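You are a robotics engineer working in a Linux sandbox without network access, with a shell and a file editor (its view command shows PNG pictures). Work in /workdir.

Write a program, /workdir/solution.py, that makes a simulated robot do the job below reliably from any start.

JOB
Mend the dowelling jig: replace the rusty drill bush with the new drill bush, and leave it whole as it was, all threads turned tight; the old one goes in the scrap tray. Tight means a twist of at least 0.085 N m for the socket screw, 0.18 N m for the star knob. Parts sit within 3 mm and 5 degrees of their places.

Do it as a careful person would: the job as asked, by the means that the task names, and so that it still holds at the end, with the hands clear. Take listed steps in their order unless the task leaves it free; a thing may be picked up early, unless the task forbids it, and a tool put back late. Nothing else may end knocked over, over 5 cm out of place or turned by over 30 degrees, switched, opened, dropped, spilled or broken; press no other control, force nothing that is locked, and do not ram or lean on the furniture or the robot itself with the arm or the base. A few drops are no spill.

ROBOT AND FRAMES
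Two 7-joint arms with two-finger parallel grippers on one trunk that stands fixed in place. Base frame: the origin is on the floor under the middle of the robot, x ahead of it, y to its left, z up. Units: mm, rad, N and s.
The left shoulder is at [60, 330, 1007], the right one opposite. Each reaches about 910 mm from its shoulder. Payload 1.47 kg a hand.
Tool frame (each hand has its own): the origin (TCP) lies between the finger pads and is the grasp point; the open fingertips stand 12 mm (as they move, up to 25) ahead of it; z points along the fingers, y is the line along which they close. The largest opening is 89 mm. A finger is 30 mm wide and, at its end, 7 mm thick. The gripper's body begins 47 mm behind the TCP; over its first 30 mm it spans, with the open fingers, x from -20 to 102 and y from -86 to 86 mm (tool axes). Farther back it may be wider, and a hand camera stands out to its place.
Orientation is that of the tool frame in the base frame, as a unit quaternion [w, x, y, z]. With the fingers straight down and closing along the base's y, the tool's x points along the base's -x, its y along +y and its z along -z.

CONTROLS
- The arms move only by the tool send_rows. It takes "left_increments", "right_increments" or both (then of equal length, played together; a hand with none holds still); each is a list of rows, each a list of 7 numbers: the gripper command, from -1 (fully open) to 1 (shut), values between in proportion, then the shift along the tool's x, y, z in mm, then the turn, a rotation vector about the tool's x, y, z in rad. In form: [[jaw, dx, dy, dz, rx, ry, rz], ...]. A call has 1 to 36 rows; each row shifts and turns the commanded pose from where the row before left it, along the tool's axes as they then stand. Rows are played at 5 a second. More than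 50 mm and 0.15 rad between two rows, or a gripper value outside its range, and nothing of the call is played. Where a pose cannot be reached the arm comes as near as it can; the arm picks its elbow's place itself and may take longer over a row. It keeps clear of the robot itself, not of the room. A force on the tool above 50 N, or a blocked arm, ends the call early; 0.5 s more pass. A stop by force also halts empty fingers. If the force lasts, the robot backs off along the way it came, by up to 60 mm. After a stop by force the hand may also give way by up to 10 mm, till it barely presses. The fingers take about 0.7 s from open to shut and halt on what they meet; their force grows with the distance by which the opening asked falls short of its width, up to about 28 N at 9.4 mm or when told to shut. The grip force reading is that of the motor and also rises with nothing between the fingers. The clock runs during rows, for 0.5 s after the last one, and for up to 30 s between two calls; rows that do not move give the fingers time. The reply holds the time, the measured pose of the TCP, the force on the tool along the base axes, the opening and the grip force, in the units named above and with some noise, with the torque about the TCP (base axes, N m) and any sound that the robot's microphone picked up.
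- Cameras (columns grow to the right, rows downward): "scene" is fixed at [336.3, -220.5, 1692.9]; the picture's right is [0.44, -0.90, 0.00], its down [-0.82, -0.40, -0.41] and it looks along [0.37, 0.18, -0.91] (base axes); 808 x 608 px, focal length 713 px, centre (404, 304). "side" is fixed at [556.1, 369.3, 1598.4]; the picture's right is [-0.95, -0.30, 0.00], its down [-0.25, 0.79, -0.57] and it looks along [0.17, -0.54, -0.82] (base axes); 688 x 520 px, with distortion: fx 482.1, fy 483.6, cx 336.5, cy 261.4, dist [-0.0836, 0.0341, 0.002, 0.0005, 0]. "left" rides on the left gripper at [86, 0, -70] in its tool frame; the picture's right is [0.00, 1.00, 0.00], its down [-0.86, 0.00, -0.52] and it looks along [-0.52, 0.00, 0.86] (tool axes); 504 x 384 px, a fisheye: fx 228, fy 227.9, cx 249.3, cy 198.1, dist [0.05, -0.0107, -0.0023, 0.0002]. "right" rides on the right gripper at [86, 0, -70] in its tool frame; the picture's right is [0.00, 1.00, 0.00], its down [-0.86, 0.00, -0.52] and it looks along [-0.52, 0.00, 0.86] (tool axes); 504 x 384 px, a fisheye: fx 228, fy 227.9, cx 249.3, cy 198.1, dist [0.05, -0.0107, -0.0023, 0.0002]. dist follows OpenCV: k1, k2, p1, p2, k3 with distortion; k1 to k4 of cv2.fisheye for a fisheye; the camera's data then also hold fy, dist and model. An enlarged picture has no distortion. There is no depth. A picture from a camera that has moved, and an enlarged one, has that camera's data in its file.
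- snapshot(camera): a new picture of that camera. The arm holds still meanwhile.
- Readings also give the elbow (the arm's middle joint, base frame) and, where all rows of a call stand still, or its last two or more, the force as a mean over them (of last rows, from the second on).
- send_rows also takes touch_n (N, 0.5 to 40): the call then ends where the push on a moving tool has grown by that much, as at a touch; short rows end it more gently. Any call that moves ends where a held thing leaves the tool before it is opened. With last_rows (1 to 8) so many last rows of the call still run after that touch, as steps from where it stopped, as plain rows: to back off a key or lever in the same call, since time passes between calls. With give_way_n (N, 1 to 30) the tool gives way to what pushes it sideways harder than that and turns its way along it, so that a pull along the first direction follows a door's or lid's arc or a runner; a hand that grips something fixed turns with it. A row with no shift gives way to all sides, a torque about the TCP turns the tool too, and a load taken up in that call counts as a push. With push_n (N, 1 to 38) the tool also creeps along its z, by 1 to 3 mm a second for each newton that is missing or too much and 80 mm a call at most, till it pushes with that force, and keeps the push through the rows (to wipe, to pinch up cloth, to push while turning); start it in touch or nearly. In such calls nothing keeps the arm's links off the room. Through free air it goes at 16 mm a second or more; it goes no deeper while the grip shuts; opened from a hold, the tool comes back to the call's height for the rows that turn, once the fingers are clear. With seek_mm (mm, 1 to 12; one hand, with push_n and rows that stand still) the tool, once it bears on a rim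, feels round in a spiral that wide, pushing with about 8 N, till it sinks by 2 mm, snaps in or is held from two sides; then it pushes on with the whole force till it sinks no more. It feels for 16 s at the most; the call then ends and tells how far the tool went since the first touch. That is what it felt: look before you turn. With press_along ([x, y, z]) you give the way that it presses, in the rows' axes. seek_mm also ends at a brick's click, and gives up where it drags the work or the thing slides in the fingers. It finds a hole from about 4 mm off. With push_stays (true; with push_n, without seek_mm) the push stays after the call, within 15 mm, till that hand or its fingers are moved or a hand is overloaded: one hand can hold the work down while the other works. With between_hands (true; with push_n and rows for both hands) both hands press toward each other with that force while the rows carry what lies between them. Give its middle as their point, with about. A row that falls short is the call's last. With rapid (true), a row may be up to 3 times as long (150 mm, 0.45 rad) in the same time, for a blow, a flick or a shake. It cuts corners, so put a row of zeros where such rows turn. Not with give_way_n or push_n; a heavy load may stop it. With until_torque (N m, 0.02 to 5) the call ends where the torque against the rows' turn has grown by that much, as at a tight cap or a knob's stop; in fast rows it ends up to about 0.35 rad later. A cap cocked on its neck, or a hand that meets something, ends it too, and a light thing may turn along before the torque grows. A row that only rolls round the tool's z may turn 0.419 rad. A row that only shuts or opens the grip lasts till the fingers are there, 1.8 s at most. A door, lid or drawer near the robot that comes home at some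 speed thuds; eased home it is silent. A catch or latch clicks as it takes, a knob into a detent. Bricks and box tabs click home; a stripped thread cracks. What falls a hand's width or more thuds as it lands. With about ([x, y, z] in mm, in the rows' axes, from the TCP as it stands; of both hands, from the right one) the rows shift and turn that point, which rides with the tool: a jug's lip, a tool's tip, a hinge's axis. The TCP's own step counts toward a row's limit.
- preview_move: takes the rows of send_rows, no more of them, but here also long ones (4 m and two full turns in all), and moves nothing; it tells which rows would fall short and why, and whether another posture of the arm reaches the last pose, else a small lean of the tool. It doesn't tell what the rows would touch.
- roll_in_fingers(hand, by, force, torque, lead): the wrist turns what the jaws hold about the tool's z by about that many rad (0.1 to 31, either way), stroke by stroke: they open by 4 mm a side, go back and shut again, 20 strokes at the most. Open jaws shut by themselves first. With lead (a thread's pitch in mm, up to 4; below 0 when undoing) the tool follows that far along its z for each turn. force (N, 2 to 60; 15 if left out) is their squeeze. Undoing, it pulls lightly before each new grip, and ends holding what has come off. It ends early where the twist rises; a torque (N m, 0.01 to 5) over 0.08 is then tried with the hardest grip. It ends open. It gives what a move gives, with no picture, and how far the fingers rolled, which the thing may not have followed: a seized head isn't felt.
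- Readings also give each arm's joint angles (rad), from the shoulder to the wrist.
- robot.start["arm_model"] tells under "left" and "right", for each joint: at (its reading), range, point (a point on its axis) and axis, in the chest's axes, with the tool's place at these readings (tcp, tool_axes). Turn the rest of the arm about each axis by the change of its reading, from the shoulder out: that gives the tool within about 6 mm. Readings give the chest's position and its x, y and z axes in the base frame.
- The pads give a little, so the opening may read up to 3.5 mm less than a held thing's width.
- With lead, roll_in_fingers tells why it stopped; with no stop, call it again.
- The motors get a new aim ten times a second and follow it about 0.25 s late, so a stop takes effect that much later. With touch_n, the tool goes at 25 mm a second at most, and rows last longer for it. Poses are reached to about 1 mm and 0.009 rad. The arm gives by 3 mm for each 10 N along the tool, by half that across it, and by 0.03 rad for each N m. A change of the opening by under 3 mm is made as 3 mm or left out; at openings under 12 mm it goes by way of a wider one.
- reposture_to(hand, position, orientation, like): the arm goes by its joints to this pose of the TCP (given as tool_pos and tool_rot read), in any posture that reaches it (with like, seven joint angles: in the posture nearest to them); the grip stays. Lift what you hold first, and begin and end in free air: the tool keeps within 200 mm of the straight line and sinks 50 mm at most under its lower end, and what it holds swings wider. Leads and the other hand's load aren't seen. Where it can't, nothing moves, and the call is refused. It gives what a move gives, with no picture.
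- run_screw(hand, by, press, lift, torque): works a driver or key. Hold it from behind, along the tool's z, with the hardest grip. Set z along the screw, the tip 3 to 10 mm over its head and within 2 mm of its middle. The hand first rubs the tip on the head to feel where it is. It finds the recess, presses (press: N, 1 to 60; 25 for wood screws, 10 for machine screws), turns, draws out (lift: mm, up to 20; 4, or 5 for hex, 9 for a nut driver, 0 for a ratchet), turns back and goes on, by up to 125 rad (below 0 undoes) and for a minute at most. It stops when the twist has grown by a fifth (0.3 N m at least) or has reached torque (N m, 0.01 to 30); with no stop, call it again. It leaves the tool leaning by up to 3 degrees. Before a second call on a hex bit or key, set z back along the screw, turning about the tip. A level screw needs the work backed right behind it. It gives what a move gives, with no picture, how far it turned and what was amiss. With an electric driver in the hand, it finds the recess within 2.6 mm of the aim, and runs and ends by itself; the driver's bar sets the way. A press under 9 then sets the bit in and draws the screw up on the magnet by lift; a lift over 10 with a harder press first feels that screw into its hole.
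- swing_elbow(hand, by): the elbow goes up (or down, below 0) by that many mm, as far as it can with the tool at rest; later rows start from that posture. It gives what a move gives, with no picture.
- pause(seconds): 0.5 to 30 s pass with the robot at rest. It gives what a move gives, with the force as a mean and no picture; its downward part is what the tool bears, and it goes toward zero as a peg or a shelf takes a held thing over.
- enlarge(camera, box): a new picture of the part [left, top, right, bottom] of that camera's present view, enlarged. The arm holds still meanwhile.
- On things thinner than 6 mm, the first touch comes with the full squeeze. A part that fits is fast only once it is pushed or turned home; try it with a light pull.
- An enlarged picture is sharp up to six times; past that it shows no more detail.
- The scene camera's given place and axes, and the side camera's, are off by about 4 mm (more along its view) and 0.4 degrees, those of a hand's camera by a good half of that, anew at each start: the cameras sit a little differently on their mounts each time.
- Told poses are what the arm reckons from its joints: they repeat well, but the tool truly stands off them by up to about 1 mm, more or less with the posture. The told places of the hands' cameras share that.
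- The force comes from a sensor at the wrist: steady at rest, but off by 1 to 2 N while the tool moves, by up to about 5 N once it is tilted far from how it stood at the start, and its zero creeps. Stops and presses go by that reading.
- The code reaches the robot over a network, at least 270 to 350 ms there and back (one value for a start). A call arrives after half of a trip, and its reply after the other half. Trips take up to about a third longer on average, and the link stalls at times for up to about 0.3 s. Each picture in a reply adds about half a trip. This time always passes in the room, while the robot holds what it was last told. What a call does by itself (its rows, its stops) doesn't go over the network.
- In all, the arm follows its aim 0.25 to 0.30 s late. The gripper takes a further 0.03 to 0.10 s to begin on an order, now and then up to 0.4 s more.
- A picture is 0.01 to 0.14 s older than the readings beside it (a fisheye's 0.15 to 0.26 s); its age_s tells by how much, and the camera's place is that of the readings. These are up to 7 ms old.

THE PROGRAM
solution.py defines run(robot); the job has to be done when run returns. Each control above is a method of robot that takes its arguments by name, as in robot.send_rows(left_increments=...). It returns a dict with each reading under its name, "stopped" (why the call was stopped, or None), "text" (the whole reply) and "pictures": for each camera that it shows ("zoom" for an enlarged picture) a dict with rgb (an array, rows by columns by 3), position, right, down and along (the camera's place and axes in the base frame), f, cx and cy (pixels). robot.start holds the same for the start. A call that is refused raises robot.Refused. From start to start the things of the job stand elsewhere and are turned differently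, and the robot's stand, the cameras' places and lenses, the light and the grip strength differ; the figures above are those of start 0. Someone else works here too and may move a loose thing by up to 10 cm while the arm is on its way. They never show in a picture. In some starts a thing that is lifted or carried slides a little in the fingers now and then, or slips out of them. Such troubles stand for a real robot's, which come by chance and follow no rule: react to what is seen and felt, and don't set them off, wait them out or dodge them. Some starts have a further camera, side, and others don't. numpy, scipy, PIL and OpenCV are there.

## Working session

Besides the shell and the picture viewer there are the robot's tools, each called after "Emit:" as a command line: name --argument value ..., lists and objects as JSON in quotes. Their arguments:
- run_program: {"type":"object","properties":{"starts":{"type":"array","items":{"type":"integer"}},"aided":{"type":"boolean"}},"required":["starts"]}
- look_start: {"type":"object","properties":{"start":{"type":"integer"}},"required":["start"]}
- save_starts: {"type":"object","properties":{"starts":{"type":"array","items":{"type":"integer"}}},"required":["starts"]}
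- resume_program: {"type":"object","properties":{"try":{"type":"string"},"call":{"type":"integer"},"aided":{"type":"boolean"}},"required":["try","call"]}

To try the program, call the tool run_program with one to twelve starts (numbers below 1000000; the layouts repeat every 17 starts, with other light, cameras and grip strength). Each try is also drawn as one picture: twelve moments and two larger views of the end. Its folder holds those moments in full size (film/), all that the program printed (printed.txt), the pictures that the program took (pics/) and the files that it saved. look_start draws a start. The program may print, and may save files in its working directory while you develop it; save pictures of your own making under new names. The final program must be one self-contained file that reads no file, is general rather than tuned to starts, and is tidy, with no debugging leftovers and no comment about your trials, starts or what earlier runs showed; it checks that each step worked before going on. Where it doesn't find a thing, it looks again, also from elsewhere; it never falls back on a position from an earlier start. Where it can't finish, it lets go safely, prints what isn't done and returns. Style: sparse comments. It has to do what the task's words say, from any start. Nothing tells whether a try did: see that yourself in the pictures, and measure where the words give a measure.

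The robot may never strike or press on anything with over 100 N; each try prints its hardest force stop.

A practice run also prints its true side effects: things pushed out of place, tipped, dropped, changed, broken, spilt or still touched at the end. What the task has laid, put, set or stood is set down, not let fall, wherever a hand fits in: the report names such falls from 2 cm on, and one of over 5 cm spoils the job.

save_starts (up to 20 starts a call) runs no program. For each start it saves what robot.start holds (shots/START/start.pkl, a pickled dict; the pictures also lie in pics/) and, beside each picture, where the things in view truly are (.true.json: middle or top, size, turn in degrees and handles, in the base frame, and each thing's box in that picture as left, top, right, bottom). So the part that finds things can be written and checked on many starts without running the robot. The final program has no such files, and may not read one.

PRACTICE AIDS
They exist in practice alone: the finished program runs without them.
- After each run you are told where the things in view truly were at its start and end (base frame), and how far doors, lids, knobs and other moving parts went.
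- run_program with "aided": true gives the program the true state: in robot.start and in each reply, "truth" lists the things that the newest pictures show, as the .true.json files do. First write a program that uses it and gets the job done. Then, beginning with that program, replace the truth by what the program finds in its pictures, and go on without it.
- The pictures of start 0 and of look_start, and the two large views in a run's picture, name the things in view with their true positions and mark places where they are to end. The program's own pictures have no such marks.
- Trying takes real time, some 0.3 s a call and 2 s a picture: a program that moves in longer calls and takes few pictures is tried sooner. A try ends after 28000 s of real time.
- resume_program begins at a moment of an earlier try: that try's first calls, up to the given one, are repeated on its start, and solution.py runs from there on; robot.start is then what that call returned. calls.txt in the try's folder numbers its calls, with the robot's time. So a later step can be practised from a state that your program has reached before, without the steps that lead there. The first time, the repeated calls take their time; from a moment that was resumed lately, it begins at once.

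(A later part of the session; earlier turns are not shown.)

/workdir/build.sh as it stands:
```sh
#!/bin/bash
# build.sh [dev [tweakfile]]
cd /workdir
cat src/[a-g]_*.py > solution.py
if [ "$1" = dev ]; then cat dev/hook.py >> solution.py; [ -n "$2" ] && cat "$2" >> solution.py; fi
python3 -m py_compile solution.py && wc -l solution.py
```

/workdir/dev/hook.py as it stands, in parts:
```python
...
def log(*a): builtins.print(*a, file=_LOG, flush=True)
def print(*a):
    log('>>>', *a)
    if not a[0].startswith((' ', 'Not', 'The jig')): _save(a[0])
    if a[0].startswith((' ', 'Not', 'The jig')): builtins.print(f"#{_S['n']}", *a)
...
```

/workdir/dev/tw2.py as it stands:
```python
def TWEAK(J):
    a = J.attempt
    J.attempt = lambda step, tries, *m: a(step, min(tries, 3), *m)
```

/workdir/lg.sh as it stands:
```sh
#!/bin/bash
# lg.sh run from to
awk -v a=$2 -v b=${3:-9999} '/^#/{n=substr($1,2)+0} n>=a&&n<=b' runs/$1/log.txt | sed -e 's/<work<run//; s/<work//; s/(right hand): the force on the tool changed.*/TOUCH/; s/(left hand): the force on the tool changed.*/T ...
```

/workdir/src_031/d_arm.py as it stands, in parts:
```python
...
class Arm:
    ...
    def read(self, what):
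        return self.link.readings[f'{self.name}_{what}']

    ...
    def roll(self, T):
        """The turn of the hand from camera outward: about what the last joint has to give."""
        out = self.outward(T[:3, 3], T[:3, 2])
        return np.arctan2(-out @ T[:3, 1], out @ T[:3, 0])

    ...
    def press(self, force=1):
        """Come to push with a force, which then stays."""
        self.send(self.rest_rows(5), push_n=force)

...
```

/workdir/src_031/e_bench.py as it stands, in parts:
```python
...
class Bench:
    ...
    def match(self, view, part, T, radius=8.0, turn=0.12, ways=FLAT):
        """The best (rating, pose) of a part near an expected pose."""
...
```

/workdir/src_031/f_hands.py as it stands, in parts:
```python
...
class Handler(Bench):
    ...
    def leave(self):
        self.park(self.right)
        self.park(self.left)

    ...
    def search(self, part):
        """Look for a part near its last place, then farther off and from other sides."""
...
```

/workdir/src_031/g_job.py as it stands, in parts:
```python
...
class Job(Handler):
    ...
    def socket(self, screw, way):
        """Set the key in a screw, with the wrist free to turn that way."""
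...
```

```bash
cd /workdir && W=220 ./lg.sh 032_start108 448 476; echo ......; W=220 ./lg.sh 032_start108 503 560 | cut -c1-200
```

```text
#448 enlarge right [225, 159, 276, 210] fit_tip<inspect<aim
 inspect[61] hex key 0.89 off [ 2.4 -0.54 107.68] moved [ 1.87 -0.83 -0.02] turn [ 0.5 1. -0. ] c[ 669.4 -135.3 875.3] yaw -51.5 tilt 1.2 tip 0.88
#449 1108s r travel<aim<socket<tighten x3 {'touch_n': 8} p[ 658.8 -123.5 917.5] tilt1.2 r -1.90 w20.0 F[ 0. 0.4 -0.2] Tz0.0 
 settled [-0.19 -0.47 -0. ] 
#450 1109s r feel<aim<socket<tighten x1 {'touch_n': 4.0} p[ 659.1 -123.2 914.7] tilt1.2 r -1.91 w20.0 F[ 0. 0.4 -0.2] Tz0.0 
#451 enlarge right [225, 133, 276, 184] refine<socket<tighten
 refine[62] socket screw True 0.97 moved [ 0.19 -0.15 0. ] c[ 654. -116.9 786. ] yaw -123.8 tilt 0.0
#452 1111s r settle<hover<socket<tighten x1 p[ 658.5 -114.6 910.1] tilt1.2 r -1.90 w20.0 F[ 0. 0.3 -0.3] Tz0.0 
 twist -0.000 load [ 0. -0.1 -0.1] depth -3.39 miss [-1.04 4.52]
#453 enlarge right [224, 149, 275, 200] settle<hover<socket<tighten
 settled [-0.11 0.31 -0.52] steady
#454 1114s r touch<socket<tighten x10 {'touch_n': 2} p[ 658.1 -114.6 906.6] tilt1.2 r -1.90 w20.0 F[0. 0.5 0.7] Tz0.0 row 7 TOUCH
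 twist 0.000 load [0. 0.2 1. ] depth 0.11 miss [-0.71 4.21]
#455 1115s r socket<tighten x2 p[ 658.9 -114.6 909.6] tilt1.2 r -1.90 w20.0 F[ 0. 0.4 -0.3] Tz0.0 
#456 enlarge right [225, 158, 275, 208] fit_tip<inspect<socket
 inspect[63] hex key 0.90 off [ 2.54 -0.48 107.57] moved [ 0.14 0.06 -0. ] turn [-0. 0.1 0. ] c[ 658.3 -114.3 857.9] yaw -51.1 tilt 0.3 tip 0.93
#457 1118s r settle<hover<enter<socket x1 p[ 654.4 -116. 909.5] tilt1.2 r -1.90 w20.0 F[-0.3 0.2 0.2] Tz0.0 
 twist -0.000 load [-0.3 -0.2 0.5] depth -2.90 miss [0.6 0.51]
#458 enlarge right [224, 149, 275, 200] settle<hover<enter<socket
#459 1119s r settle<hover<enter<socket x1 p[ 654.5 -116.8 909.5] tilt1.1 r -1.90 w20.0 F[-0.2 1. -0.1] Tz0.0 
 twist 0.000 load [-0.2 0.6 0.2] depth -2.90 miss [ 0.11 -0.01]
#460 enlarge right [224, 149, 275, 200] settle<hover<enter<socket
#461 1121s r settle<hover<enter<socket x1 p[ 655.1 -117.1 909.4] tilt0.8 r -1.90 w20.0 F[-1.8 1.6 0.7] Tz0.0 
 twist 0.001 load [-1.8 1.2 1. ] depth -2.81 miss [ 0.21 -0.31]
 settled [ 0.39 -0. -0.31] 
#462 1122s r touch<enter<socket<tighten x9 {'touch_n': 2} p[ 654.7 -117.1 909.5] tilt0.9 r -1.90 w20.0 F[-0.4 1.6 0.4] Tz0.01 row 3 TOUCH
 twist 0.011 load [ 1.4 0. -0.3] depth -2.90 miss [ 0.25 -0.03]
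#463 1126s r roll<enter<socket<tighten x13 {'push_n': 4, 'until_torque': 0.04} p[ 655.2 -116.6 908.9] tilt1.2 r -0.74 w20.0 F[-1.3 2.7 3.8] Tz0.0 
 twist 0.001 load [0.5 1.1 3.1] depth -2.30 miss [1.05 0.35]
#464 1128s r roll<enter<socket<tighten x8 p[ 654.9 -116.9 906.7] tilt0.8 r -1.79 w20.0 F[-3.1 2.3 0.8] Tz-0.09 
 twist -0.089 load [-1.3 0.7 0.1] depth -0.11 miss [ 0.57 -0.19]
#465 enlarge right [224, 149, 275, 200] settle<hover<enter<socket
#466 1130s r settle<hover<enter<socket x1 p[ 653.7 -116.9 906.8] tilt1.3 r -1.79 w20.0 F[-1.3 2.9 -2.3] Tz-0.05 
 twist -0.050 load [ 0.5 1.3 -3. ] depth -0.20 miss [0.5 0.18]
#467 enlarge right [224, 149, 275, 200] settle<hover<enter<socket
#468 1132s r settle<hover<enter<socket x1 p[ 654.4 -118.1 908.2] tilt1.5 r -1.79 w20.0 F[-0.6 1. -6.1] Tz-0.08 
 twist -0.081 load [ 1.2 -0.6 -6.8] depth -1.60 miss [-1.4 0.16]
#469 enlarge right [224, 149, 275, 200] settle<hover<enter<socket
#470 1133s r settle<hover<enter<socket x1 p[ 654.3 -116.5 908.9] tilt1.9 r -1.78 w20.0 F[-1.1 -1.3 -6.1] Tz-0.04 
 twist -0.040 load [ 0.7 -2.9 -6.8] depth -2.30 miss [-0.83 0.38]
 settled [-1.09 1.03 0.18] 
#471 1136s r touch<enter<socket<tighten x9 {'touch_n': 2} p[ 654.2 -115.7 907.3] tilt1.9 r -1.78 w20.0 F[-0.6 -0.2 0. ] Tz0.0 row 8 TOUCH
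 twist 0.038 load [0.5 1.1 6.1] depth -0.70 miss [-0.03 1.2 ]
#472 1138s r roll<enter<socket<tighten x13 {'push_n': 4, 'until_torque': 0.04} p[ 654. -115.4 906.8] tilt2.0 r -1.47 w20.0 F[-0.1 0.1 0.3] Tz0.0 row 6 (right hand): the torque grew by the amount asked; the commanded pose
 twist 0.037 load [1. 1.4 6.4] depth -0.21 miss [0.66 1.6 ]
#473 1140s r roll<enter<socket<tighten x4 {'push_n': 4} p[ 654.2 -115.5 906.8] tilt2.0 r -1.59 w20.0 F[-1.3 -0.3 4.7] Tz-0.02 
 twist 0.019 load [-0.2 1. 10.8] depth -0.21 miss [0.22 1.53]
#474 1142s r press<leave<enter<socket x5 {'push_n': 1} p[ 654. -115.5 907.5] tilt2.0 r -1.59 w20.0 F[-0.2 0.2 1. ] Tz-0.01 
 twist 0.027 load [0.9 1.5 7.1] depth -0.91 miss [0.4 1.53]
#475 1143s r leave<enter<socket<tighten x4 {'touch_n': 3} p[ 653.5 -115.5 908.5] tilt2.0 r -1.59 w20.0 F[-0. 0.3 -0.2] Tz-0.01 
 twist 0.027 load [1.1 1.6 5.9] depth -1.91 miss [0.55 1.08]
#476 enlarge right [224, 149, 275, 200] settle<hover<enter<socket
......
#503 enlarge right [225, 158, 275, 208] fit_tip<inspect<recover
 inspect[64] hex key 0.72 off [ 2.85 -0.01 107.56] moved [ 0.32 0.47 -0.01] turn [-0.3 0.2 0. ] c[ 656.3 -116.6 865.4] yaw -132.0 tilt 0.4 tip 0.88
#504 1204s r travel<go<gauge_key<return_key x20 {'touch_n': 8} p[ 625.4 -449.8 920.7] tilt1.1 r 1.35 w20.0 F[-0.1 0.3 -0.2] Tz0.0 
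#505 enlarge right [225, 157, 276, 208] fit_tip<inspect<gauge_key
 inspect[65] hex key 0.76 off [ 2.81 0.06 107.57] moved [-0.05 0.06 0. ] turn [-0. -0. 0.] c[ 625.3 -450. 868.5] yaw 90.2 tilt 0.2 tip 0.90
#506 1206s r move<gauge_key<return_key<recover x1 p[ 625.5 -448.9 919. ] tilt1.6 r 1.35 w20.0 F[-0.1 0.3 -0.3] Tz0.01 
#507 1208s r feel<gauge_key<return_key<recover x13 {'touch_n': 2} p[ 625.8 -448.6 905.2] tilt1.0 r 1.35 w20.0 F[0. 0.2 0. ] Tz0.0 row 9 TOUCH
#508 1210s r move<gauge_key<return_key<recover x1 p[ 625.3 -449.4 916.8] tilt1.1 r 1.35 w20.0 F[-0.2 0.4 -0.6] Tz0.0 
#509 1212s r travel<go<aim<insert x2 {'touch_n': 8} p[ 636.4 -424. 920.7] tilt1.6 r 1.39 w20.0 F[-0.5 0.6 -0.7] Tz0.0 
#510 enlarge right [218, 100, 285, 168] measure<see<aim
 match[66] key block 1.00 moved 1.6 c[ 634.8 -450.2 771.5] yaw 0.2 tilt 0.0
#511 enlarge right [225, 155, 276, 206] fit_tip<inspect<aim
 inspect[67] hex key 0.90 off [ 1.17 0.09 111.19] moved [-1.7 0.06 0.02] turn [-0. -1. 0.] c[ 636.3 -423.7 866. ] yaw 90.2 tilt 1.3 tip 0.93
#512 1216s r travel<aim<insert<seat x1 {'touch_n': 8} p[ 634.2 -450.1 915.1] tilt0.4 r 1.36 w20.0 F[-0.4 0.3 -0.3] Tz0.0 
#513 1217s r settle<aim<insert<seat x1 p[ 634.8 -449.4 914.8] tilt0.6 r 1.36 w20.0 F[ 0. 0.3 -0.4] Tz0.01 
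#514 1218s r settle<aim<insert<seat x1 p[ 636.2 -450.5 915.8] tilt0.5 r 1.35 w20.0 F[-0.1 0.1 -0.3] Tz0.0 
#515 1219s r settle<aim<insert<seat x1 p[ 634.9 -449.5 915.7] tilt0.5 r 1.36 w20.0 F[-0.2 0.3 -0.3] Tz0.0 
 settled [ 0.3 -0.47 -0.6 ] 
#516 1220s r feel<aim<insert<seat x3 {'touch_n': 4.0} p[ 635.3 -449.5 907.5] tilt0.5 r 1.36 w20.0 F[-0.2 0.2 -0.3] Tz0.01 
#517 enlarge right [225, 149, 275, 200] settle<insert<seat<return_key
#518 1222s r settle<insert<seat<return_key x1 p[ 635.3 -450.7 908.8] tilt0.5 r 1.35 w20.0 F[-0.1 0.2 -0.4] Tz0.01 
#519 enlarge right [225, 149, 275, 200] settle<insert<seat<return_key
#520 1224s r settle<insert<seat<return_key x1 p[ 635.1 -449.6 908.2] tilt0.5 r 1.36 w20.0 F[-0.2 0.3 -0.4] Tz0.01 
#521 enlarge right [225, 149, 275, 200] settle<insert<seat<return_key
#522 1226s r settle<insert<seat<return_key x1 p[ 635.2 -450.8 908.1] tilt0.5 r 1.35 w20.0 F[-0.2 0.2 -0.2] Tz0.0 
 settled [0. 0.83 0.1 ] 
#523 1230s r insert<seat<return_key<recover x19 {'touch_n': 8} p[ 635.8 -449.3 865.4] tilt0.3 r 1.36 w20.0 F[-3. 1.5 6.1] Tz0.01 
#524 1232s r release<let_go<seat<return_key x1 p[ 635.8 -449.6 865.4] tilt0.4 r 1.36 w39.7 F[-0.2 0.2 0.4] Tz0.01 
#525 1234s r move<withdraw<let_go<seat x3 p[ 635.8 -450.3 901. ] tilt0.4 r 1.35 w39.7 F[-0.1 0.2 0.3] Tz0.0 
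#526 1236s r travel<go<check_seated<return_key x3 p[ 634.4 -389.9 915.1] tilt0.3 r 1.36 w88.7 F[-0.2 0.1 0.3] Tz0.01 
#527 enlarge right [184, 33, 349, 198] measure<see<check_seated
 match[68] hex key 1.00 moved 0.9 c[ 635.6 -450.6 810. ] yaw 90.6 tilt 0.0
 plan hex key right w20 at [ 636. -451. 862.] slope 0 roll 1.35 -> [ 636. -451. 862.] slope 0 roll 1.35 0.0s
#528 1238s r travel<go<approach<take x3 p[ 635.6 -450.8 907.7] tilt0.2 r 1.36 w60.0 F[0.1 0. 0.1] Tz0.01 
#529 enlarge right [187, 143, 315, 271] measure<see<approach
 match[69] hex key 1.00 moved 0.7 c[ 635.3 -450.1 810. ] yaw 90.7 tilt 0.0
#530 1241s r move<approach<take<take_key x1 p[ 635.6 -449.4 894.8] tilt0.2 r 1.36 w40.0 F[0. 0.2 0.3] Tz0.01 
 settled [-0.32 -0.65 0.2 ] 
#531 1244s r feel<approach<take<take_key x9 {'touch_n': 4.0} p[ 635.3 -451. 862.2] tilt0.4 r 1.35 w40.0 F[-0.1 0.2 0.6] Tz0.0 
#532 1245s r shut<take<take_key<socket x1 p[ 635.1 -451. 862.4] tilt0.4 r 1.35 w20.0 F[-0.2 0.2 0.6] Tz0.0 
#533 1247s r draw_out<take<take_key<socket x3 {'touch_n': 5} p[ 635.3 -450.5 873.6] tilt0.4 r 1.35 w20.0 F[-0.2 0.2 -0.2] Tz0.0 
#534 1248s r draw_out<take<take_key<socket x3 {'touch_n': 5} p[ 635.1 -450.3 884.6] tilt0.5 r 1.35 w20.0 F[ 0.2 -0.1 -0.2] Tz0.0 
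#535 1250s r draw_out<take<take_key<socket x3 {'touch_n': 5} p[ 635.4 -451.1 895.9] tilt0.4 r 1.35 w20.0 F[-0.2 0.2 -0.2] Tz0.0 
#536 1251s r draw_out<take<take_key<socket x3 {'touch_n': 5} p[ 636.1 -451. 906.6] tilt0.3 r 1.35 w20.0 F[-0.2 0.2 -0.4] Tz0.0 
#537 1266s r travel<go<aim<socket x32 {'touch_n': 8} p[ 668.3 -135.7 926.7] tilt0.5 r -1.93 w20.0 F[-0.2 0. -0.4] Tz0.01 
#538 enlarge right [123, 76, 286, 238] measure<see<aim
 match[70] jig 0.95 moved 1.4 c[ 631.8 -169.7 782.5] yaw -123.9 tilt 0.0
#539 enlarge right [225, 160, 275, 210] fit_tip<inspect<aim
 inspect[71] hex key 0.89 off [ -0.11 -0.07 108.4 ] moved [ 0.07 0.07 -0. ] turn [-0. 0. 0.] c[ 668.8 -136.1 874.3] yaw -51.1 tilt 0.1 tip 0.92
#540 1270s r travel<aim<socket<tighten x3 {'touch_n': 8} p[ 659.7 -122.6 917.8] tilt0.5 r -1.91 w20.0 F[-0.3 0.5 -0.3] Tz0.01 
 settled [ 0.08 0.04 -0. ] 
#541 1271s r feel<aim<socket<tighten x1 {'touch_n': 4.0} p[ 659.7 -122.2 915.6] tilt0.5 r -1.90 w20.0 F[-0.4 0.2 -0.3] Tz0.01 
#542 enlarge right [225, 136, 275, 186] refine<socket<tighten
 refine[72] socket screw True 0.97 moved [0.25 0.31 0. ] c[ 655.8 -116.7 786. ] yaw -123.9 tilt 0.0
#543 1273s r settle<hover<socket<tighten x1 p[ 658.4 -114.4 910.4] tilt0.6 r -1.89 w20.0 F[-0.1 0.3 -0.2] Tz0.01 
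 twist -0.000 load [0.3 0.1 0.1] depth -3.00 miss [-0.95 3.92]
#544 enlarge right [225, 152, 275, 202] settle<hover<socket<tighten
#545 1274s r settle<hover<socket<tighten x1 p[ 659.1 -113.3 910.1] tilt0.4 r -1.89 w20.0 F[-0.3 0.1 -0.5] Tz0.01 
 twist -0.000 load [ 0.1 -0.1 -0.2] depth -2.70 miss [-0.22 4.75]
#546 enlarge right [225, 152, 275, 202] settle<hover<socket<tighten
#547 1276s r settle<hover<socket<tighten x1 p[ 658.6 -113. 910.1] tilt0.5 r -1.89 w20.0 F[-0.5 0.1 -0.2] Tz0.01 
 twist 0.000 load [-0.1 -0.1 0.1] depth -2.70 miss [0.13 4.64]
 settled [-0.25 -0.39 -0.2 ] 
#548 1278s r touch<socket<tighten x9 {'touch_n': 2} p[ 659. -112.9 907.4] tilt0.5 r -1.89 w20.0 F[-0.3 0.2 0.6] Tz0.01 row 5 TOUCH
 twist -0.000 load [0.2 0.1 0.8] depth -0.00 miss [-0.02 5.01]
#549 1279s r socket<tighten x2 p[ 658.8 -112.9 910.9] tilt0.5 r -1.89 w20.0 F[-0.4 0.1 -0.4] Tz0.01 
#550 enlarge right [225, 160, 275, 210] fit_tip<inspect<socket
 inspect[73] hex key 0.89 off [ -0.07 -0.04 108.4 ] moved [ 0.04 0.03 -0. ] turn [-0. 0. 0.] c[ 659.3 -113.6 858.3] yaw -51.7 tilt 0.1 tip 0.95
#551 1281s r settle<hover<enter<socket x1 p[ 655. -116.3 909.4] tilt0.4 r -1.89 w20.0 F[-0.1 0.1 -0.4] Tz0.01 
 twist -0.000 load [0.3 0. 0. ] depth -2.00 miss [ 0.01 -0.3 ]
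#552 enlarge right [225, 152, 275, 202] settle<hover<enter<socket
 settled [ 0.39 -0.17 0.28] steady
#553 1284s r touch<enter<socket<tighten x9 {'touch_n': 2} p[ 655.3 -116.3 906.2] tilt0.6 r -1.89 w20.0 F[ 0.5 -0.2 0. ] Tz0.02 row 7 TOUCH
 twist 0.010 load [ 0.6 -0.3 0.4] depth 1.20 miss [-0.63 -0.07]
#554 1286s r roll<enter<socket<tighten x13 {'push_n': 4, 'until_torque': 0.04} p[ 656. -115.8 903.8] tilt0.8 r -1.39 w20.0 F[-0.1 -0.2 1. ] Tz0.02 row 8 (right hand): the torque grew by the amount ask
 twist 0.010 load [ 0. -0.3 1.4] depth 3.59 miss [-0.68 -0.07]
#555 1288s r roll<enter<socket<tighten x4 {'push_n': 4} p[ 656.3 -116.1 903.8] tilt0.8 r -1.52 w20.0 F[-1.1 -0.3 3.1] Tz-0.01 
 twist -0.019 load [-1. -0.4 3.5] depth 3.59 miss [-0.91 0.02]
#556 1290s r press<enter<socket<tighten x5 {'push_n': 6} p[ 656.5 -116.1 903.8] tilt0.7 r -1.52 w20.0 F[-1.9 -0.4 5.4] Tz-0.01 
 twist -0.018 load [-1.8 -0.4 5.8] depth 3.59 miss [-0.81 0.08]
#557 1292s r roll<tighten<tighten x3 p[ 656.5 -116.3 903.8] tilt0.6 r -1.29 w20.0 F[-1.1 -0.9 5. ] Tz0.15 
 twist 0.141 load [-1. -1. 5.4] depth 3.60 miss [-0.75 0.25]
#558 1293s r press<leave<tighten x5 {'push_n': 1} p[ 656.3 -116.3 903.8] tilt0.7 r -1.29 w20.0 F[-0.6 -0.3 1.1] Tz0.1 
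 twist 0.090 load [-0.5 -0.4 1.5] depth 3.60 miss [-0.89 0.19]
#559 1295s r roll<leave<tighten x2 p[ 656.5 -116.1 904.5] tilt0.6 r -1.43 w20.0 F[-0.4 0.3 -0.1] Tz0.01 
 twist -0.000 load [-0.3 0.2 0.3] depth 2.90 miss [-0.64 0.25]
#560 1296s r give_way<leave<tighten x1 p[ 656.3 -116.1 904. ] tilt0.6 r -1.43 w20.0 F[-0.3 0.1 -0.2] Tz0.01 
 twist -0.000 load [-0.2 0. 0.2] depth 3.40 miss [-0.59 0.06]
```

```bash
cd /workdir && cat > tw.py <<'E'
import sys,glob,re
for d in sorted(glob.glob(f'runs/{sys.argv[1]}*')):
    L=open(d+'/log.txt').read().split('\n'); seq=[]; 
    for i,l in enumerate(L):
        if l.startswith('>>> ') and not l.startswith('>>>  '):
            if seq: print(d[-8:], step[:22].ljust(22), ' '.join(seq))
            step=l[4:]; seq=[]
        if ('roll<tighten' in l or 'press<enter' in l or 'give_way<fit_knob' in l or 'press<leave<tighten' in l):
            m=re.match(r'\s+twist (\S+)',L[i+1]); r=re.search(r' r (\S+)',l).group(1)
            seq.append(('|' if 'leave' in l else '')+f'{r}:{m.group(1)}')
E
python3 tw.py 032
```

```text
start100 tighten the first scre press<enter<socket<tighten:-0.009 roll<tighten<tighten<work:0.191 |press<leave<tighten<work:0.170
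start100 tighten the second scr press<enter<socket<tighten:0.010 roll<tighten<tighten<work:0.031 roll<tighten<tighten<work:0.040 roll<tighten<tighten<work:0.080 roll<tighten<tighten<work:0.070 roll<tighten<tighten<work:0.090 roll<tighten<tighten<work:0.120 roll<tighten<tighten<work:0.101 roll<tighten<tighten<work:0.131 roll<tighten<tighten<work:0.131 roll<tighten<tighten<work:0.141 |press<leave<tighten<work:0.110
start100 fit and tighten the kn give_way<fit_knob<work<run:-0.022 roll<tighten<fit_knob<work:-0.011 roll<tighten<fit_knob<work:0.009 roll<tighten<fit_knob<work:0.009 roll<tighten<fit_knob<work:0.010 roll<tighten<fit_knob<work:0.022 roll<tighten<fit_knob<work:0.019 roll<tighten<fit_knob<work:0.021 roll<tighten<fit_knob<work:0.020 roll<tighten<fit_knob<work:0.029 roll<tighten<fit_knob<work:0.022 roll<tighten<fit_knob<work:-0.027 roll<tighten<fit_knob<work:0.033 roll<tighten<fit_knob<work:0.002 roll<tighten<fit_knob<work:0.012 roll<tighten<fit_knob<work:0.012 roll<tighten<fit_knob<work:0.013 roll<tighten<fit_knob<work:0.012 roll<tighten<fit_knob<work:0.001 roll<tighten<fit_knob<work:0.020 roll<tighten<fit_knob<work:0.020 roll<tighten<fit_knob<work:0.020 roll<tighten<fit_knob<work:0.020 give_way<fit_knob<work<run:-0.009 roll<tighten<fit_knob<work:0.082 roll<tighten<fit_knob<work:0.162 roll<tighten<fit_knob<work:0.212 roll<tighten<fit_knob<work:0.220 roll<tighten<fit_knob<work:0.242 roll<tighten<fit_knob<work:0.261
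start101 tighten the first scre press<enter<socket<tighten:0.001 roll<tighten<tighten<work:0.171 |press<leave<tighten<work:0.161
start101 tighten the second scr press<enter<socket<tighten:0.003 roll<tighten<tighten<work:0.031 roll<tighten<tighten<work:0.021 roll<tighten<tighten<work:0.052 roll<tighten<tighten<work:0.062 roll<tighten<tighten<work:0.071 roll<tighten<tighten<work:0.071 roll<tighten<tighten<work:0.091 roll<tighten<tighten<work:0.071 roll<tighten<tighten<work:0.121 roll<tighten<tighten<work:0.101 roll<tighten<tighten<work:0.131 roll<tighten<tighten<work:0.120 roll<tighten<tighten<work:0.121 roll<tighten<tighten<work:0.150 |press<leave<tighten<work:0.100
start101 fit and tighten the kn give_way<fit_knob<work<run:0.001 roll<tighten<fit_knob<work:0.091 roll<tighten<fit_knob<work:0.152 roll<tighten<fit_knob<work:0.192 roll<tighten<fit_knob<work:0.271
start102 tighten the first scre press<enter<socket<tighten:0.002 roll<tighten<tighten<work:0.211 |press<leave<tighten<work:0.190
start102 tighten the second scr press<enter<socket<tighten:-0.009 roll<tighten<tighten<work:0.071 roll<tighten<tighten<work:0.101 roll<tighten<tighten<work:0.122 roll<tighten<tighten<work:0.121 roll<tighten<tighten<work:0.131 roll<tighten<tighten<work:0.120 roll<tighten<tighten<work:0.130 roll<tighten<tighten<work:0.150 |press<leave<tighten<work:0.110
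start102 fit and tighten the kn give_way<fit_knob<work<run:0.021 roll<tighten<fit_knob<work:0.091 roll<tighten<fit_knob<work:0.160 roll<tighten<fit_knob<work:0.180 roll<tighten<fit_knob<work:0.170 roll<tighten<fit_knob<work:0.270
start103 tighten the first scre press<enter<socket<tighten:0.020 roll<tighten<tighten<work:0.161 |press<leave<tighten<work:0.180
start103 tighten the second scr press<enter<socket<tighten:-0.010 roll<tighten<tighten<work:0.070 roll<tighten<tighten<work:0.090 roll<tighten<tighten<work:0.100 roll<tighten<tighten<work:0.120 roll<tighten<tighten<work:0.110 roll<tighten<tighten<work:0.120 roll<tighten<tighten<work:0.130 roll<tighten<tighten<work:0.130 roll<tighten<tighten<work:0.130 roll<tighten<tighten<work:0.140 |press<leave<tighten<work:0.110
start103 fit and tighten the kn give_way<fit_knob<work<run:-0.048 roll<tighten<fit_knob<work:0.121 roll<tighten<fit_knob<work:0.191 roll<tighten<fit_knob<work:0.261
start104 tighten the first scre press<enter<socket<tighten:-0.009 roll<tighten<tighten<work:0.251 |press<leave<tighten<work:0.221
start104 tighten the second scr press<enter<socket<tighten:0.011 roll<tighten<tighten<work:0.100 roll<tighten<tighten<work:0.140 |press<leave<tighten<work:0.080
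start104 fit and tighten the kn give_way<fit_knob<work<run:0.010 roll<tighten<fit_knob<work:0.140 roll<tighten<fit_knob<work:0.191 roll<tighten<fit_knob<work:0.210 roll<tighten<fit_knob<work:0.251 roll<tighten<fit_knob<work:0.300
start105 tighten the first scre press<enter<socket<tighten:-0.019 roll<tighten<tighten<work:0.160 |press<leave<tighten<work:0.150
start105 tighten the second scr press<enter<socket<tighten:0.001 roll<tighten<tighten<work:0.130 roll<tighten<tighten<work:0.140 |press<leave<tighten<work:0.090
start105 fit and tighten the kn give_way<fit_knob<work<run:0.000 roll<tighten<fit_knob<work:0.040 roll<tighten<fit_knob<work:0.210 roll<tighten<fit_knob<work:0.231 roll<tighten<fit_knob<work:0.181 roll<tighten<fit_knob<work:0.261
start106 tighten the first scre press<enter<socket<tighten:-0.000 roll<tighten<tighten<work:0.211 |press<leave<tighten<work:0.240
start106 tighten the second scr press<enter<socket<tighten:0.010 roll<tighten<tighten<work:0.031 roll<tighten<tighten<work:0.110 roll<tighten<tighten<work:0.110 roll<tighten<tighten<work:0.110 roll<tighten<tighten<work:0.141 |press<leave<tighten<work:0.110
start106 fit and tighten the kn give_way<fit_knob<work<run:-0.040 roll<tighten<fit_knob<work:0.071 roll<tighten<fit_knob<work:0.161 roll<tighten<fit_knob<work:0.191 roll<tighten<fit_knob<work:0.281
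start107 tighten the first scre press<enter<socket<tighten:0.000 roll<tighten<tighten<work:0.230 |press<leave<tighten<work:0.200
start107 tighten the second scr press<enter<socket<tighten:-0.010 roll<tighten<tighten<work:0.089 roll<tighten<tighten<work:0.110 roll<tighten<tighten<work:0.129 roll<tighten<tighten<work:0.129 roll<tighten<tighten<work:0.129 roll<tighten<tighten<work:0.109 roll<tighten<tighten<work:0.129 roll<tighten<tighten<work:0.120 roll<tighten<tighten<work:0.160 |press<leave<tighten<work:0.110
start107 fit and tighten the kn give_way<fit_knob<work<run:-0.000 roll<tighten<fit_knob<work:0.141 roll<tighten<fit_knob<work:0.201 roll<tighten<fit_knob<work:0.191 roll<tighten<fit_knob<work:0.261
start108 tighten the first scre press<enter<socket<tighten:-0.018 roll<tighten<tighten<work:0.141 |press<leave<tighten<work:0.090
start108 tighten the second scr press<enter<socket<tighten:-0.008 roll<tighten<tighten<work:0.103 roll<tighten<tighten<work:0.062 roll<tighten<tighten<work:0.131 roll<tighten<tighten<work:0.132 roll<tighten<tighten<work:0.122 roll<tighten<tighten<work:0.131 roll<tighten<tighten<work:0.141 |press<leave<tighten<work:0.090
start108 fit and tighten the kn give_way<fit_knob<work<run:0.020 roll<tighten<fit_knob<work:0.109 roll<tighten<fit_knob<work:0.179 roll<tighten<fit_knob<work:0.209 roll<tighten<fit_knob<work:0.199 roll<tighten<fit_knob<work:0.220 roll<tighten<fit_knob<work:0.240 roll<tighten<fit_knob<work:0.250 roll<tighten<fit_knob<work:0.250 roll<tighten<fit_knob<work:0.240 roll<tighten<fit_knob<work:0.250 roll<tighten<fit_knob<work:0.340
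start109 tighten the first scre press<enter<socket<tighten:-0.001 roll<tighten<tighten<work:0.208 |press<leave<tighten<work:0.210
start109 tighten the second scr press<enter<socket<tighten:0.010 roll<tighten<tighten<work:0.059 roll<tighten<tighten<work:0.089 roll<tighten<tighten<work:0.109 roll<tighten<tighten<work:0.120 roll<tighten<tighten<work:0.120 roll<tighten<tighten<work:0.130 roll<tighten<tighten<work:0.140 |press<leave<tighten<work:0.090
start109 fit and tighten the kn give_way<fit_knob<work<run:-0.009 roll<tighten<fit_knob<work:0.072 roll<tighten<fit_knob<work:0.122 roll<tighten<fit_knob<work:0.181 roll<tighten<fit_knob<work:0.242 roll<tighten<fit_knob<work:0.260 roll<tighten<fit_knob<work:0.242 roll<tighten<fit_knob<work:0.250 roll<tighten<fit_knob<work:0.342
start110 tighten the first scre press<enter<socket<tighten:-0.010 roll<tighten<tighten<work:0.240 |press<leave<tighten<work:0.201
start110 tighten the second scr press<enter<socket<tighten:0.011 roll<tighten<tighten<work:0.091 roll<tighten<tighten<work:0.111 roll<tighten<tighten<work:0.141 |press<leave<tighten<work:0.101
start110 fit and tighten the kn give_way<fit_knob<work<run:0.029 roll<tighten<fit_knob<work:0.100 roll<tighten<fit_knob<work:0.150 roll<tighten<fit_knob<work:0.221 roll<tighten<fit_knob<work:0.211 roll<tighten<fit_knob<work:0.250 roll<tighten<fit_knob<work:0.191 roll<tighten<fit_knob<work:0.321
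start111 tighten the first scre press<enter<socket<tighten:0.010 roll<tighten<tighten<work:0.111 roll<tighten<tighten<work:0.311 |press<leave<tighten<work:0.260
start111 tighten the second scr press<enter<socket<tighten:0.001 roll<tighten<tighten<work:0.100 roll<tighten<tighten<work:0.130 roll<tighten<tighten<work:0.140 |press<leave<tighten<work:0.119
start111 fit and tighten the kn give_way<fit_knob<work<run:0.000 roll<tighten<fit_knob<work:0.160 roll<tighten<fit_knob<work:0.201 roll<tighten<fit_knob<work:0.201 roll<tighten<fit_knob<work:0.231 roll<tighten<fit_knob<work:0.251 roll<tighten<fit_knob<work:0.271
```

```bash
cd /workdir && cat res.py; cat /tmp/r17.py; cat ed.py; sed -n 1,275p src/a_geometry.py
```

```text
# res.py RUN "step words" [tweak]  -> builds a resume solution
import sys,pickle,zlib,base64,os
S=pickle.load(open(f'runs/{sys.argv[1]}/states.pkl','rb')); name=[n for n in S if sys.argv[2] in n][0]
tw=open(sys.argv[3] if len(sys.argv)>3 else 'dev/tw2.py').read()
open('/tmp/res.py','w').write(f"STATE={base64.b64encode(zlib.compress(S[name]))!r}\nFIRST={name!r}\n"+tw)
os.system('./build.sh dev /tmp/res.py'); print(name,'call',pickle.loads(S[name])['n'])
def TWEAK(J):
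    J.link.readings = J.link.robot.__getattr__('start')
    for s in J.screws: s.undone = True
    J.plate.attach(None, np.array(PLATE)); J.plate.lost = True
    J.right.jaw = -1
    steps = J.steps(); J.steps = lambda: steps[:2]
PLATE=[[0.7323308956011298, 0.4553654885509949, 0.5062941152973843, 650.3046251846403], [-0.680948527441056, 0.4889066521333797, 0.5452333339732524, -65.56138890721667], [0.0007498825941423729, -0.7440514480440472, 0.668121905298464, 767.7175400261417], [0.0, 0.0, 0.0, 1.0]]
A,B,C,D,E,F,G=['src/'+x for x in('a_geometry.py','b_vision.py','c_world.py','d_arm.py','e_bench.py','f_hands.py','g_job.py')]
def sub(f,a,b,n=1):
    s=open(f).read(); assert s.count(a)>=1,(f,a); assert n==0 or s.count(a)==1,('many',f,a); open(f,'w').write(s.replace(a,b))
def cut(f,a,b,new):
    s=open(f).read(); i=s.index(a); j=s.index(b,i) if b else len(s); open(f,'w').write(s[:i]+new+s[j:])
"""Mend the dowelling jig: swap its rusty drill bush for the new one. Units: mm, rad, N."""
from functools import lru_cache
from itertools import islice, product

import cv2
import numpy as np
from scipy.spatial import ConvexHull
from scipy.spatial.transform import Rotation

PI = np.pi
UP = np.array([0.0, 0.0, 1.0])


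# ---------------------------------------------------------------- geometry

def frame(pos=(0, 0, 0), yaw=0.0, pitch=0.0, roll=0.0):
    cy, sy, cp, sp, cr, sr = (f(a) for a in (yaw, pitch, roll) for f in (np.cos, np.sin))
    return np.array([[cy * cp, cy * sp * sr - sy * cr, cy * sp * cr + sy * sr, pos[0]],
                     [sy * cp, sy * sp * sr + cy * cr, sy * sp * cr - cy * sr, pos[1]],
                     [-sp, cp * sr, cp * cr, pos[2]], [0, 0, 0, 1]])


def axes(x, y, z, pos):
    T = np.eye(4)
    T[:3] = np.column_stack([x, y, z, pos])
    return T


def twist(shift, turn, about):
    """The motion that turns by a rotation vector about a point and then shifts."""
    T = np.eye(4)
    T[:3, :3] = Rotation.from_rotvec(turn).as_matrix()
    T[:3, 3] = np.add(about, shift) - T[:3, :3] @ about
    return T


def raised(T, height):
    return frame((0, 0, height)) @ T


def carry(T, X):
    return np.asarray(X, float) @ T[:3, :3].T + T[:3, 3]


def rotvec(T):
    return Rotation.from_matrix(T[:3, :3]).as_rotvec()


def yaw_of(T):
    return np.arctan2(T[1, 0], T[0, 0])


def tilt_of(T):
    return np.arccos(np.clip(T[2, 2], -1, 1))


def wrap(angle, period=2 * PI):
    return (angle + period / 2) % period - period / 2


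def unit(v):
    return v / (np.linalg.norm(v, axis=-1, keepdims=True) + 1e-12)


def apart(A, B):
    return np.linalg.norm(A[:3, 3] - B[:3, 3])


def grid(*ranges):
    return np.stack(np.meshgrid(*ranges, indexing='ij'), -1).reshape(-1, len(ranges))


def spread(low, high, step):
    return np.linspace(low, high, int(np.ceil((high - low) / step)) + 1)


inv, norm = np.linalg.inv, np.linalg.norm


# ---------------------------------------------------------------- shapes

class Shape:
    """Convex solids, points on their skin, and edge samples (point, tangent, rounding radius)."""

    def __init__(self, step=2.5):
        self.step, self.solids = step, []
        self.edges, self.skin = np.zeros((0, 7)), np.zeros((0, 3))

    def curve(self, points, tangents, radius=0.0):
        rows = np.column_stack([points, unit(tangents), np.full(len(points), radius)])
        self.edges = np.vstack([self.edges, rows])
        return self

    def line(self, a, b, radius=0.0):
        n = max(2, int(norm(np.subtract(b, a)) / self.step))
        along = np.tile(np.subtract(b, a, dtype=float), (n, 1))
        return self.curve(a + along * (np.arange(n)[:, None] + 0.5) / n, along, radius)

    def ring(self, r, z, at=(0, 0), lobes=0.0, radius=0.0):
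        t = np.linspace(0, 2 * PI, 48 if lobes else int(10 + 2 * r), endpoint=False)
        r = r + lobes * np.cos(6 * t)
        points = np.column_stack([at[0] + r * np.cos(t), at[1] + r * np.sin(t), 0 * t + z])
        return self.curve(points, np.roll(points, -1, 0) - np.roll(points, 1, 0), radius)

    def solid(self, corners):
        planes = np.unique(ConvexHull(corners).equations.round(3), axis=0)
        low, high = corners.min(0), corners.max(0)
        points = grid(*(spread(a, b, 2 * self.step) for a, b in zip(low, high)))
        depth = (points @ planes[:, :3].T + planes[:, 3]).max(1)
        self.skin = np.vstack([self.skin, corners, points[abs(depth) < 0.1]])
        self.solids.append((planes, corners, (low + high) / 2, norm(high - low) / 2))
        return self

    def box(self, length, width, z0, z1, at=(0, 0), radius=0.0):
        low = np.array([at[0] - length / 2, at[1] - width / 2, z0]) + radius
        high = np.array([at[0] + length / 2, at[1] + width / 2, z1]) - radius
        corners = grid(*zip(low, high))
        for i in range(8):
            for bit in (1, 2, 4):
                if not i & bit:
                    self.line(corners[i], corners[i | bit], radius)
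        if radius:
            corners = (corners[:, None] + radius * unit(grid(*[(-1.0, 0.0, 1.0)] * 3))).reshape(-1, 3)
        return self.solid(corners[ConvexHull(corners).vertices])

    def rod(self, r, z0, z1, at=(0, 0), chamfer=0.0):
        self.ring(r, z0 + chamfer, at).ring(r, z1 - chamfer, at)
        return self.line((*at, z0 + chamfer), (*at, z1 - chamfer), r).core(r, z0, z1, at)

    def core(self, r, z0, z1, at=(0, 0)):
        t, z = grid(np.arange(12) * PI / 6, spread(z0, z1, 2 * self.step)).T
        return self.solid(np.column_stack([at[0] + r * np.cos(t), at[1] + r * np.sin(t), z]))

    def add(self, other, T=np.eye(4), outlined=True):
        """Take in another shape at a pose; without outline it only hides and blocks."""
        if outlined:
            edges = other.edges
            self.curve(carry(T, edges[:, :3]), edges[:, 3:6] @ T[:3, :3].T, edges[:, 6])
            self.skin = np.vstack([self.skin, carry(T, other.skin)])
        back = inv(T)
        for planes, corners, mid, size in other.solids:
            self.solids.append((planes @ back, carry(T, corners), carry(T, mid), size))
        return self

    def hides(self, points, eye):
        hidden, rays = np.zeros(len(points), bool), eye - points
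        ways = unit(rays)
        for planes, _, mid, size in self.solids:
            to_mid = mid - points
            near = (to_mid ** 2).sum(1) - np.maximum((to_mid * ways).sum(1), 0) ** 2 < size ** 2
            near &= ~hidden
            if near.any():
                rate = rays[near] @ planes[:, :3].T + 1e-9
                t = -(points[near] @ planes[:, :3].T + planes[:, 3] + 0.15) / rate
                enter = np.where(rate < 0, t, 0).max(1)
                hidden[near] = np.maximum(enter, 0) < np.where(rate > 0, t, 1).min(1)
        return hidden

    def outline(self, T, eye, cover=None, most=None):
        """Base-frame points and tangents of the edges that an eye can see."""
        edges = self.edges
        if most and len(edges) > most:
            edges = edges[np.linspace(0, len(edges) - 1, most).astype(int)]
        local = carry(inv(T), eye)
        rounded = edges[:, 6] > 0
        side = unit(np.cross(edges[:, 3:6], local - edges[:, :3])) * edges[:, 6:]
        points = np.vstack([edges[:, :3] + side, (edges[:, :3] - side)[rounded]])
        tangents = np.vstack([edges[:, 3:6], edges[rounded, 3:6]])
        seen = ~self.hides(points, local)
        points, tangents = carry(T, points[seen]), tangents[seen] @ T[:3, :3].T
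        seen = np.ones(len(points), bool) if cover is None else ~cover.hides(points, eye)
        return points[seen], tangents[seen]


BUSH_SEATS = [(-32, -10), (0, -10), (32, -10)]
SCREW_SEATS = [(-57, -10), (57, -10)]
STUD, PINS = (0, 17), [(-40, 17), (40, 17)]
THREAD = 5.0        # a free screw stands this much over a tight one


def body_shape():
    shape = Shape().box(144, 56, 0, 30).rod(3, 30, 67, STUD, 0.8)
    for at in BUSH_SEATS:
        shape.ring(7.5, 30, at)
    return shape


def plate_shape():
    shape = Shape().box(136, 52, 0, 10)
    for at in PINS:
        shape.rod(3, 10, 19, at, 0.8)
    for at in BUSH_SEATS:
        shape.ring(7.7, 10, at)
    return shape


def bar_shape():
    shape = Shape().box(100, 18, 0, 16)
    for u, z in grid((-40, 0, 40), (0, 16)):
        shape.ring(3.7, z, (u, 0))
    return shape


def knob_shape():
    shape = Shape().rod(7, 0, 8).core(12.1, 8.5, 22)
    for turn in range(3):
        shape.add(Shape().box(28.5, 7, 9, 21.5), frame(yaw=turn * PI / 3), False)
    return shape.ring(13.85, 9, lobes=1.75).ring(12.5, 20.8, lobes=1.75, radius=1.2)


def bush_shape():
    shape = Shape(1.5).rod(7, 0.8, 20).rod(10, 20, 24).rod(7, 24, 39.2).core(6.2, 0, 40)
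    return shape.ring(6.2, 40).ring(6.2, 0).ring(4.1, 39.9).ring(4.1, 0.1)


def screw_shape():
    return Shape(1.5).rod(3, 0, 20).rod(5, 20, 26, chamfer=0.3)


def key_shape():
    shape, neck = Shape().box(76, 20, 90, 112, radius=3).rod(2.7, 0, 77).core(5.2, 77, 90), np.linspace(0, 1, 6)
    return shape.curve(np.outer(78 + 11 * neck, UP), np.tile(UP, (6, 1)), 5.2 + 2.3 * neck)


def key_tip_shape():
    shape, turns = Shape(2.0), np.arange(7) * PI / 3 + PI / 6
    corners = 2.89 * np.column_stack([np.cos(turns), np.sin(turns), 0 * turns])
    for corner in corners[1:]:
        shape.line(corner, corner + 26 * UP)
    shape.step = 0.3
    for a, b in zip(corners, corners[1:]):
        shape.line(a, b)
    shape.step = 2.0
    return shape.solid(np.vstack([corners, corners + 40 * UP]))


def block_shape():
    return Shape().box(36, 40, 0, 45).ring(3.5, 45)


def holder_shape():
    return Shape().box(30, 100, 0, 16)


def board_shape():
    return Shape(6.0).box(310, 640, -9, 0).box(40, 40, 0, 14, (80, 261))


def tray_shape():
    shape = Shape().box(76, 100, 0, 4)
    for side in (-1, 1):
        shape.box(3, 108, 0, 21, (side * 40.5, 0)).box(84, 3, 0, 21, (0, side * 53))
    shape.edges = shape.edges[:0]
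    for side, (x, y, z, radius) in product((-1, 1), ((41.5, 53.8, 22, 1.5), (42.4, 54.7, 0, 0))):
        shape.line((side * x, -46, z), (side * x, 46, z), radius).line((-34, side * y, z), (34, side * y, z), radius)
    return shape


def tip_ahead(width):
    return float(np.interp(width, [0, 14, 20, 30, 40, 52, 70, 89], [24.5, 25, 25, 24.7, 24, 22.4, 18.5, 12]))


@lru_cache(None)
def finger_shape(width, grow=0.0):
    shape, tip = Shape(2.0), tip_ahead(width) + grow
    for side in (-1, 1):
        for wide, thick, back in ((30, 7.3, 0), (16, 14.2, 8), (27, 17, 41), (18, 27, 44), (18, 40, 53)):
            shape.box(wide + 2 * grow, thick + 2 * grow, tip - 70, tip - back, (0, side * (width + thick) / 2))
    return shape


@lru_cache(None)
def hand_points(width):
    body = Shape(3.5).box(44, 172, -110, -45).box(84, 60, -110, -45, (62, 0)).core(45, -110, -77)
    return np.vstack([finger_shape(width).skin, body.skin, Shape(8.0).core(58, -300, -110).skin])
```

```bash
cd /workdir && grep -h -A1 "touch<enter" runs/032_*/log.txt | grep -o "depth \S*" | awk '{print $2}' | sort -n | tr '\n' ' '; echo; grep -h -A1 "touch<socket" runs/032_*/log.txt | grep -o "depth \S*" | awk '{print $2}' | sort -n | tr '\n' ' '
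cat > /tmp/brk.py <<'E'
def TWEAK(J):
    def back(screw):
        s = J.socket(screw, -1)
        s.arm.press(10)
        for _ in range(16):
            s.roll(-0.03, 0.03)
            log('   BACK', round(s.arm.turn, 3), round(s.twist, 3))
        for _ in range(16):
            s.roll(0.03, 0.03)
            log('   FORTH', round(s.arm.turn, 3), round(s.twist, 3))
            if s.twist > 0.14: break
        s.way = 1
        s.leave()
    def strip(screw):
        s = J.socket(screw, 1)
        s.arm.press(20)
        for _ in range(60):
            s.roll(0.025, 0.03)
            log('   ON', round(s.arm.turn, 3), round(s.twist, 3))
            if s.twist > 0.9: break
        s.leave()
    J.steps = lambda: [('back first', lambda: back(J.screws[0])), ('back second', lambda: back(J.screws[1])), ('strip', lambda: strip(J.screws[0]))]
E
python3 res.py 032_start100 "put the key back" /tmp/brk.py
```

```text
-3.30 -2.90 -2.30 -0.70 0.40 0.50 0.60 0.80 0.80 0.90 1.00 1.00 1.20 1.20 1.20 1.30 1.30 1.30 1.30 1.30 1.40 1.42 1.50 1.60 1.60 1.70 1.70 3.60 
-5.52 -0.30 -0.30 -0.20 -0.10 -0.10 -0.10 -0.02 -0.01 -0.00 -0.00 0.00 0.00 0.00 0.02 0.10 0.10 0.10 0.10 0.11 0.11 0.19 0.20 0.39 0.49 2464 solution.py
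put the key back call 502
```

Emit:
resume_program --try "032_start100" --call 502

```text
start 100: the program ran to its end; ended at 1497 s after 199 calls; force stops 0; side effects: jig key is still touched; picture: runs/033_start100/film.png
truly, at the start (base frame, mm): dowelling jig body middle [634.0, -135.0, 782.0], turned -68.0 degrees; drill bush middle [613.0, -109.0, 779.0], turned -68.0 degrees; drill bush middle [755.0, 170.0, 769.0], turned -105.0 degrees; drill bush middle [636.0, -168.0, 779.0], turned -68.0 degrees; keeper plate middle [634.0, -135.0, 792.0], turned -68.0 degrees; stop bar middle [650.0, -129.0, 801.0], turned -68.0 degrees; socket screw middle [603.0, -86.0, 786.0], turned -68.0 degrees; socket screw middle [646.0, -192.0, 786.0], turned -68.0 degrees; star knob middle [650.0, -129.0, 820.0], turned -68.0 degrees; rusty drill bush middle [624.0, -139.0, 779.0], turned -68.0 degrees; scrap tray top [790.0, -350.0, 753.0], turned -90.0 degrees; tee handle hex key middle [633.0, -349.0, 810.0], turned -90.0 degrees; jig repair job board middle [705.0, -100.0, 767.0], turned -90.0 degrees
truly, at the end (base frame, mm): dowelling jig body middle [617.0, -140.0, 782.0], turned -89.0 degrees; drill bush middle [606.0, -109.0, 779.0], turned -90.0 degrees; drill bush middle [607.0, -141.0, 779.0], turned -168.0 degrees; drill bush middle [608.0, -173.0, 779.0], turned -90.0 degrees; keeper plate middle [617.0, -141.0, 792.0], turned -88.0 degrees; stop bar middle [719.0, -139.0, 757.0], turned -67.0 degrees; socket screw middle [606.0, -84.0, 786.0], turned -94.0 degrees; socket screw middle [609.0, -197.0, 786.0], turned 104.0 degrees; star knob middle [589.0, -230.0, 760.0], turned 0.0 degrees; rusty drill bush middle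 [791.0, -349.0, 773.0], turned 61.0 degrees; scrap tray top [791.0, -349.0, 753.0], turned -90.0 degrees; tee handle hex key middle [606.0, -84.0, 858.0], turned 53.0 degrees; jig repair job board middle [707.0, -99.0, 767.0], turned -90.0 degrees; scrap tray middle [791.0, -349.0, 760.0], turned -90.0 degrees; box divider middle [580.0, -155.0, 555.0], turned -90.0 degrees; care kit job board middle [705.0, -155.0, 540.0], turned -90.0 degrees
#701 The jig is mended.
```

```bash
cd /workdir && grep -E "BACK|FORTH| ON |!!|>>>" runs/033_start100/log.txt | awk '{printf "%s %s %s | ", $1,$2,$3} END{print ""}' | fold -w 200
```

```text
>>> back first | BACK 1.473 -0.021 | BACK 1.445 -0.031 | BACK 1.408 -0.051 | BACK 1.382 -0.041 | BACK 1.353 -0.041 | BACK 1.325 -0.081 | BACK 1.299 -0.22 | BACK 1.272 -0.21 | BACK 1.237 -0.19 | BACK 1
.21 -0.17 | BACK 1.18 -0.191 | BACK 1.15 -0.141 | BACK 1.115 -0.16 | BACK 1.092 -0.14 | BACK 1.058 -0.12 | BACK 1.031 -0.12 | FORTH 1.05 -0.01 | FORTH 1.082 0.01 | FORTH 1.112 0.01 | FORTH 1.144 0.01 
| FORTH 1.174 0.01 | FORTH 1.203 0.01 | FORTH 1.231 0.01 | FORTH 1.259 0.01 | FORTH 1.29 0.01 | FORTH 1.319 0.021 | FORTH 1.346 0.01 | FORTH 1.379 0.1 | FORTH 1.406 0.11 | FORTH 1.433 0.12 | FORTH 1.4
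61 0.14 | >>> back second | BACK 1.864 -0.031 | BACK 1.836 0.009 | BACK 1.809 -0.051 | BACK 1.778 -0.061 | BACK 1.752 -0.071 | BACK 1.718 -0.081 | BACK 1.686 -0.07 | BACK 1.661 -0.061 | BACK 1.627 -0.
071 | BACK 1.601 -0.051 | BACK 1.57 -0.051 | BACK 1.54 -0.031 | BACK 1.506 -0.032 | BACK 1.476 -0.031 | BACK 1.446 -0.031 | BACK 1.417 -0.032 | FORTH 1.445 0.029 | FORTH 1.471 0.009 | FORTH 1.504 0.02
9 | FORTH 1.533 0.018 | FORTH 1.565 0.009 | FORTH 1.596 -0.011 | FORTH 1.625 0.039 | FORTH 1.654 0.029 | FORTH 1.682 0.019 | FORTH 1.713 0.029 | FORTH 1.745 0.039 | FORTH 1.775 0.028 | FORTH 1.805 0.0
3 | FORTH 1.837 0.03 | FORTH 1.864 0.05 | FORTH 1.895 0.07 | >>> strip  | ON -1.763 0.041 | ON -1.743 0.05 | ON -1.715 0.032 | ON -1.692 0.051 | ON -1.667 0.051 | ON -1.646 0.051 | ON -1.623 0.132 | O
N -1.596 0.192 | ON -1.573 0.182 | ON -1.549 0.182 | ON -1.522 0.19 | ON -1.5 0.242 | ON -1.472 0.232 | ON -1.45 0.251 | ON -1.427 0.271 | ON -1.401 0.281 | ON -1.374 0.301 | ON -1.354 0.32 | ON -1.32
9 0.301 | ON -1.304 0.311 | ON -1.279 0.311 | ON -1.252 0.341 | ON -1.226 0.351 | ON -1.204 0.331 | ON -1.18 0.381 | ON -1.159 0.35 | ON -1.135 0.381 | ON -1.106 0.371 | ON -1.085 0.42 | ON -1.06 0.42
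1 | ON -1.035 0.39 | ON -1.014 0.391 | ON -0.984 0.46 | ON -0.963 0.41 | ON -0.935 0.431 | ON -0.907 0.451 | ON -0.885 0.501 | ON -0.863 0.51 | ON -0.839 0.471 | ON -0.809 0.52 | ON -0.787 0.541 | ON 
-0.762 0.48 | ON -0.738 0.54 | ON -0.712 0.51 | ON -0.687 0.501 | ON -0.663 0.511 | ON -0.644 0.581 | ON -0.616 0.54 | ON -0.592 0.561 | ON -0.571 0.561 | ON -0.544 0.52 | ON -0.519 0.54 | ON -0.496 0
.55 | ON -0.47 0.52 | ON -0.445 0.522 | ON -0.42 0.53 | ON -0.39 0.552 | ON -0.365 0.49 | ON -0.346 0.491 | ON -0.319 0.521 | >>> The jig | 
```

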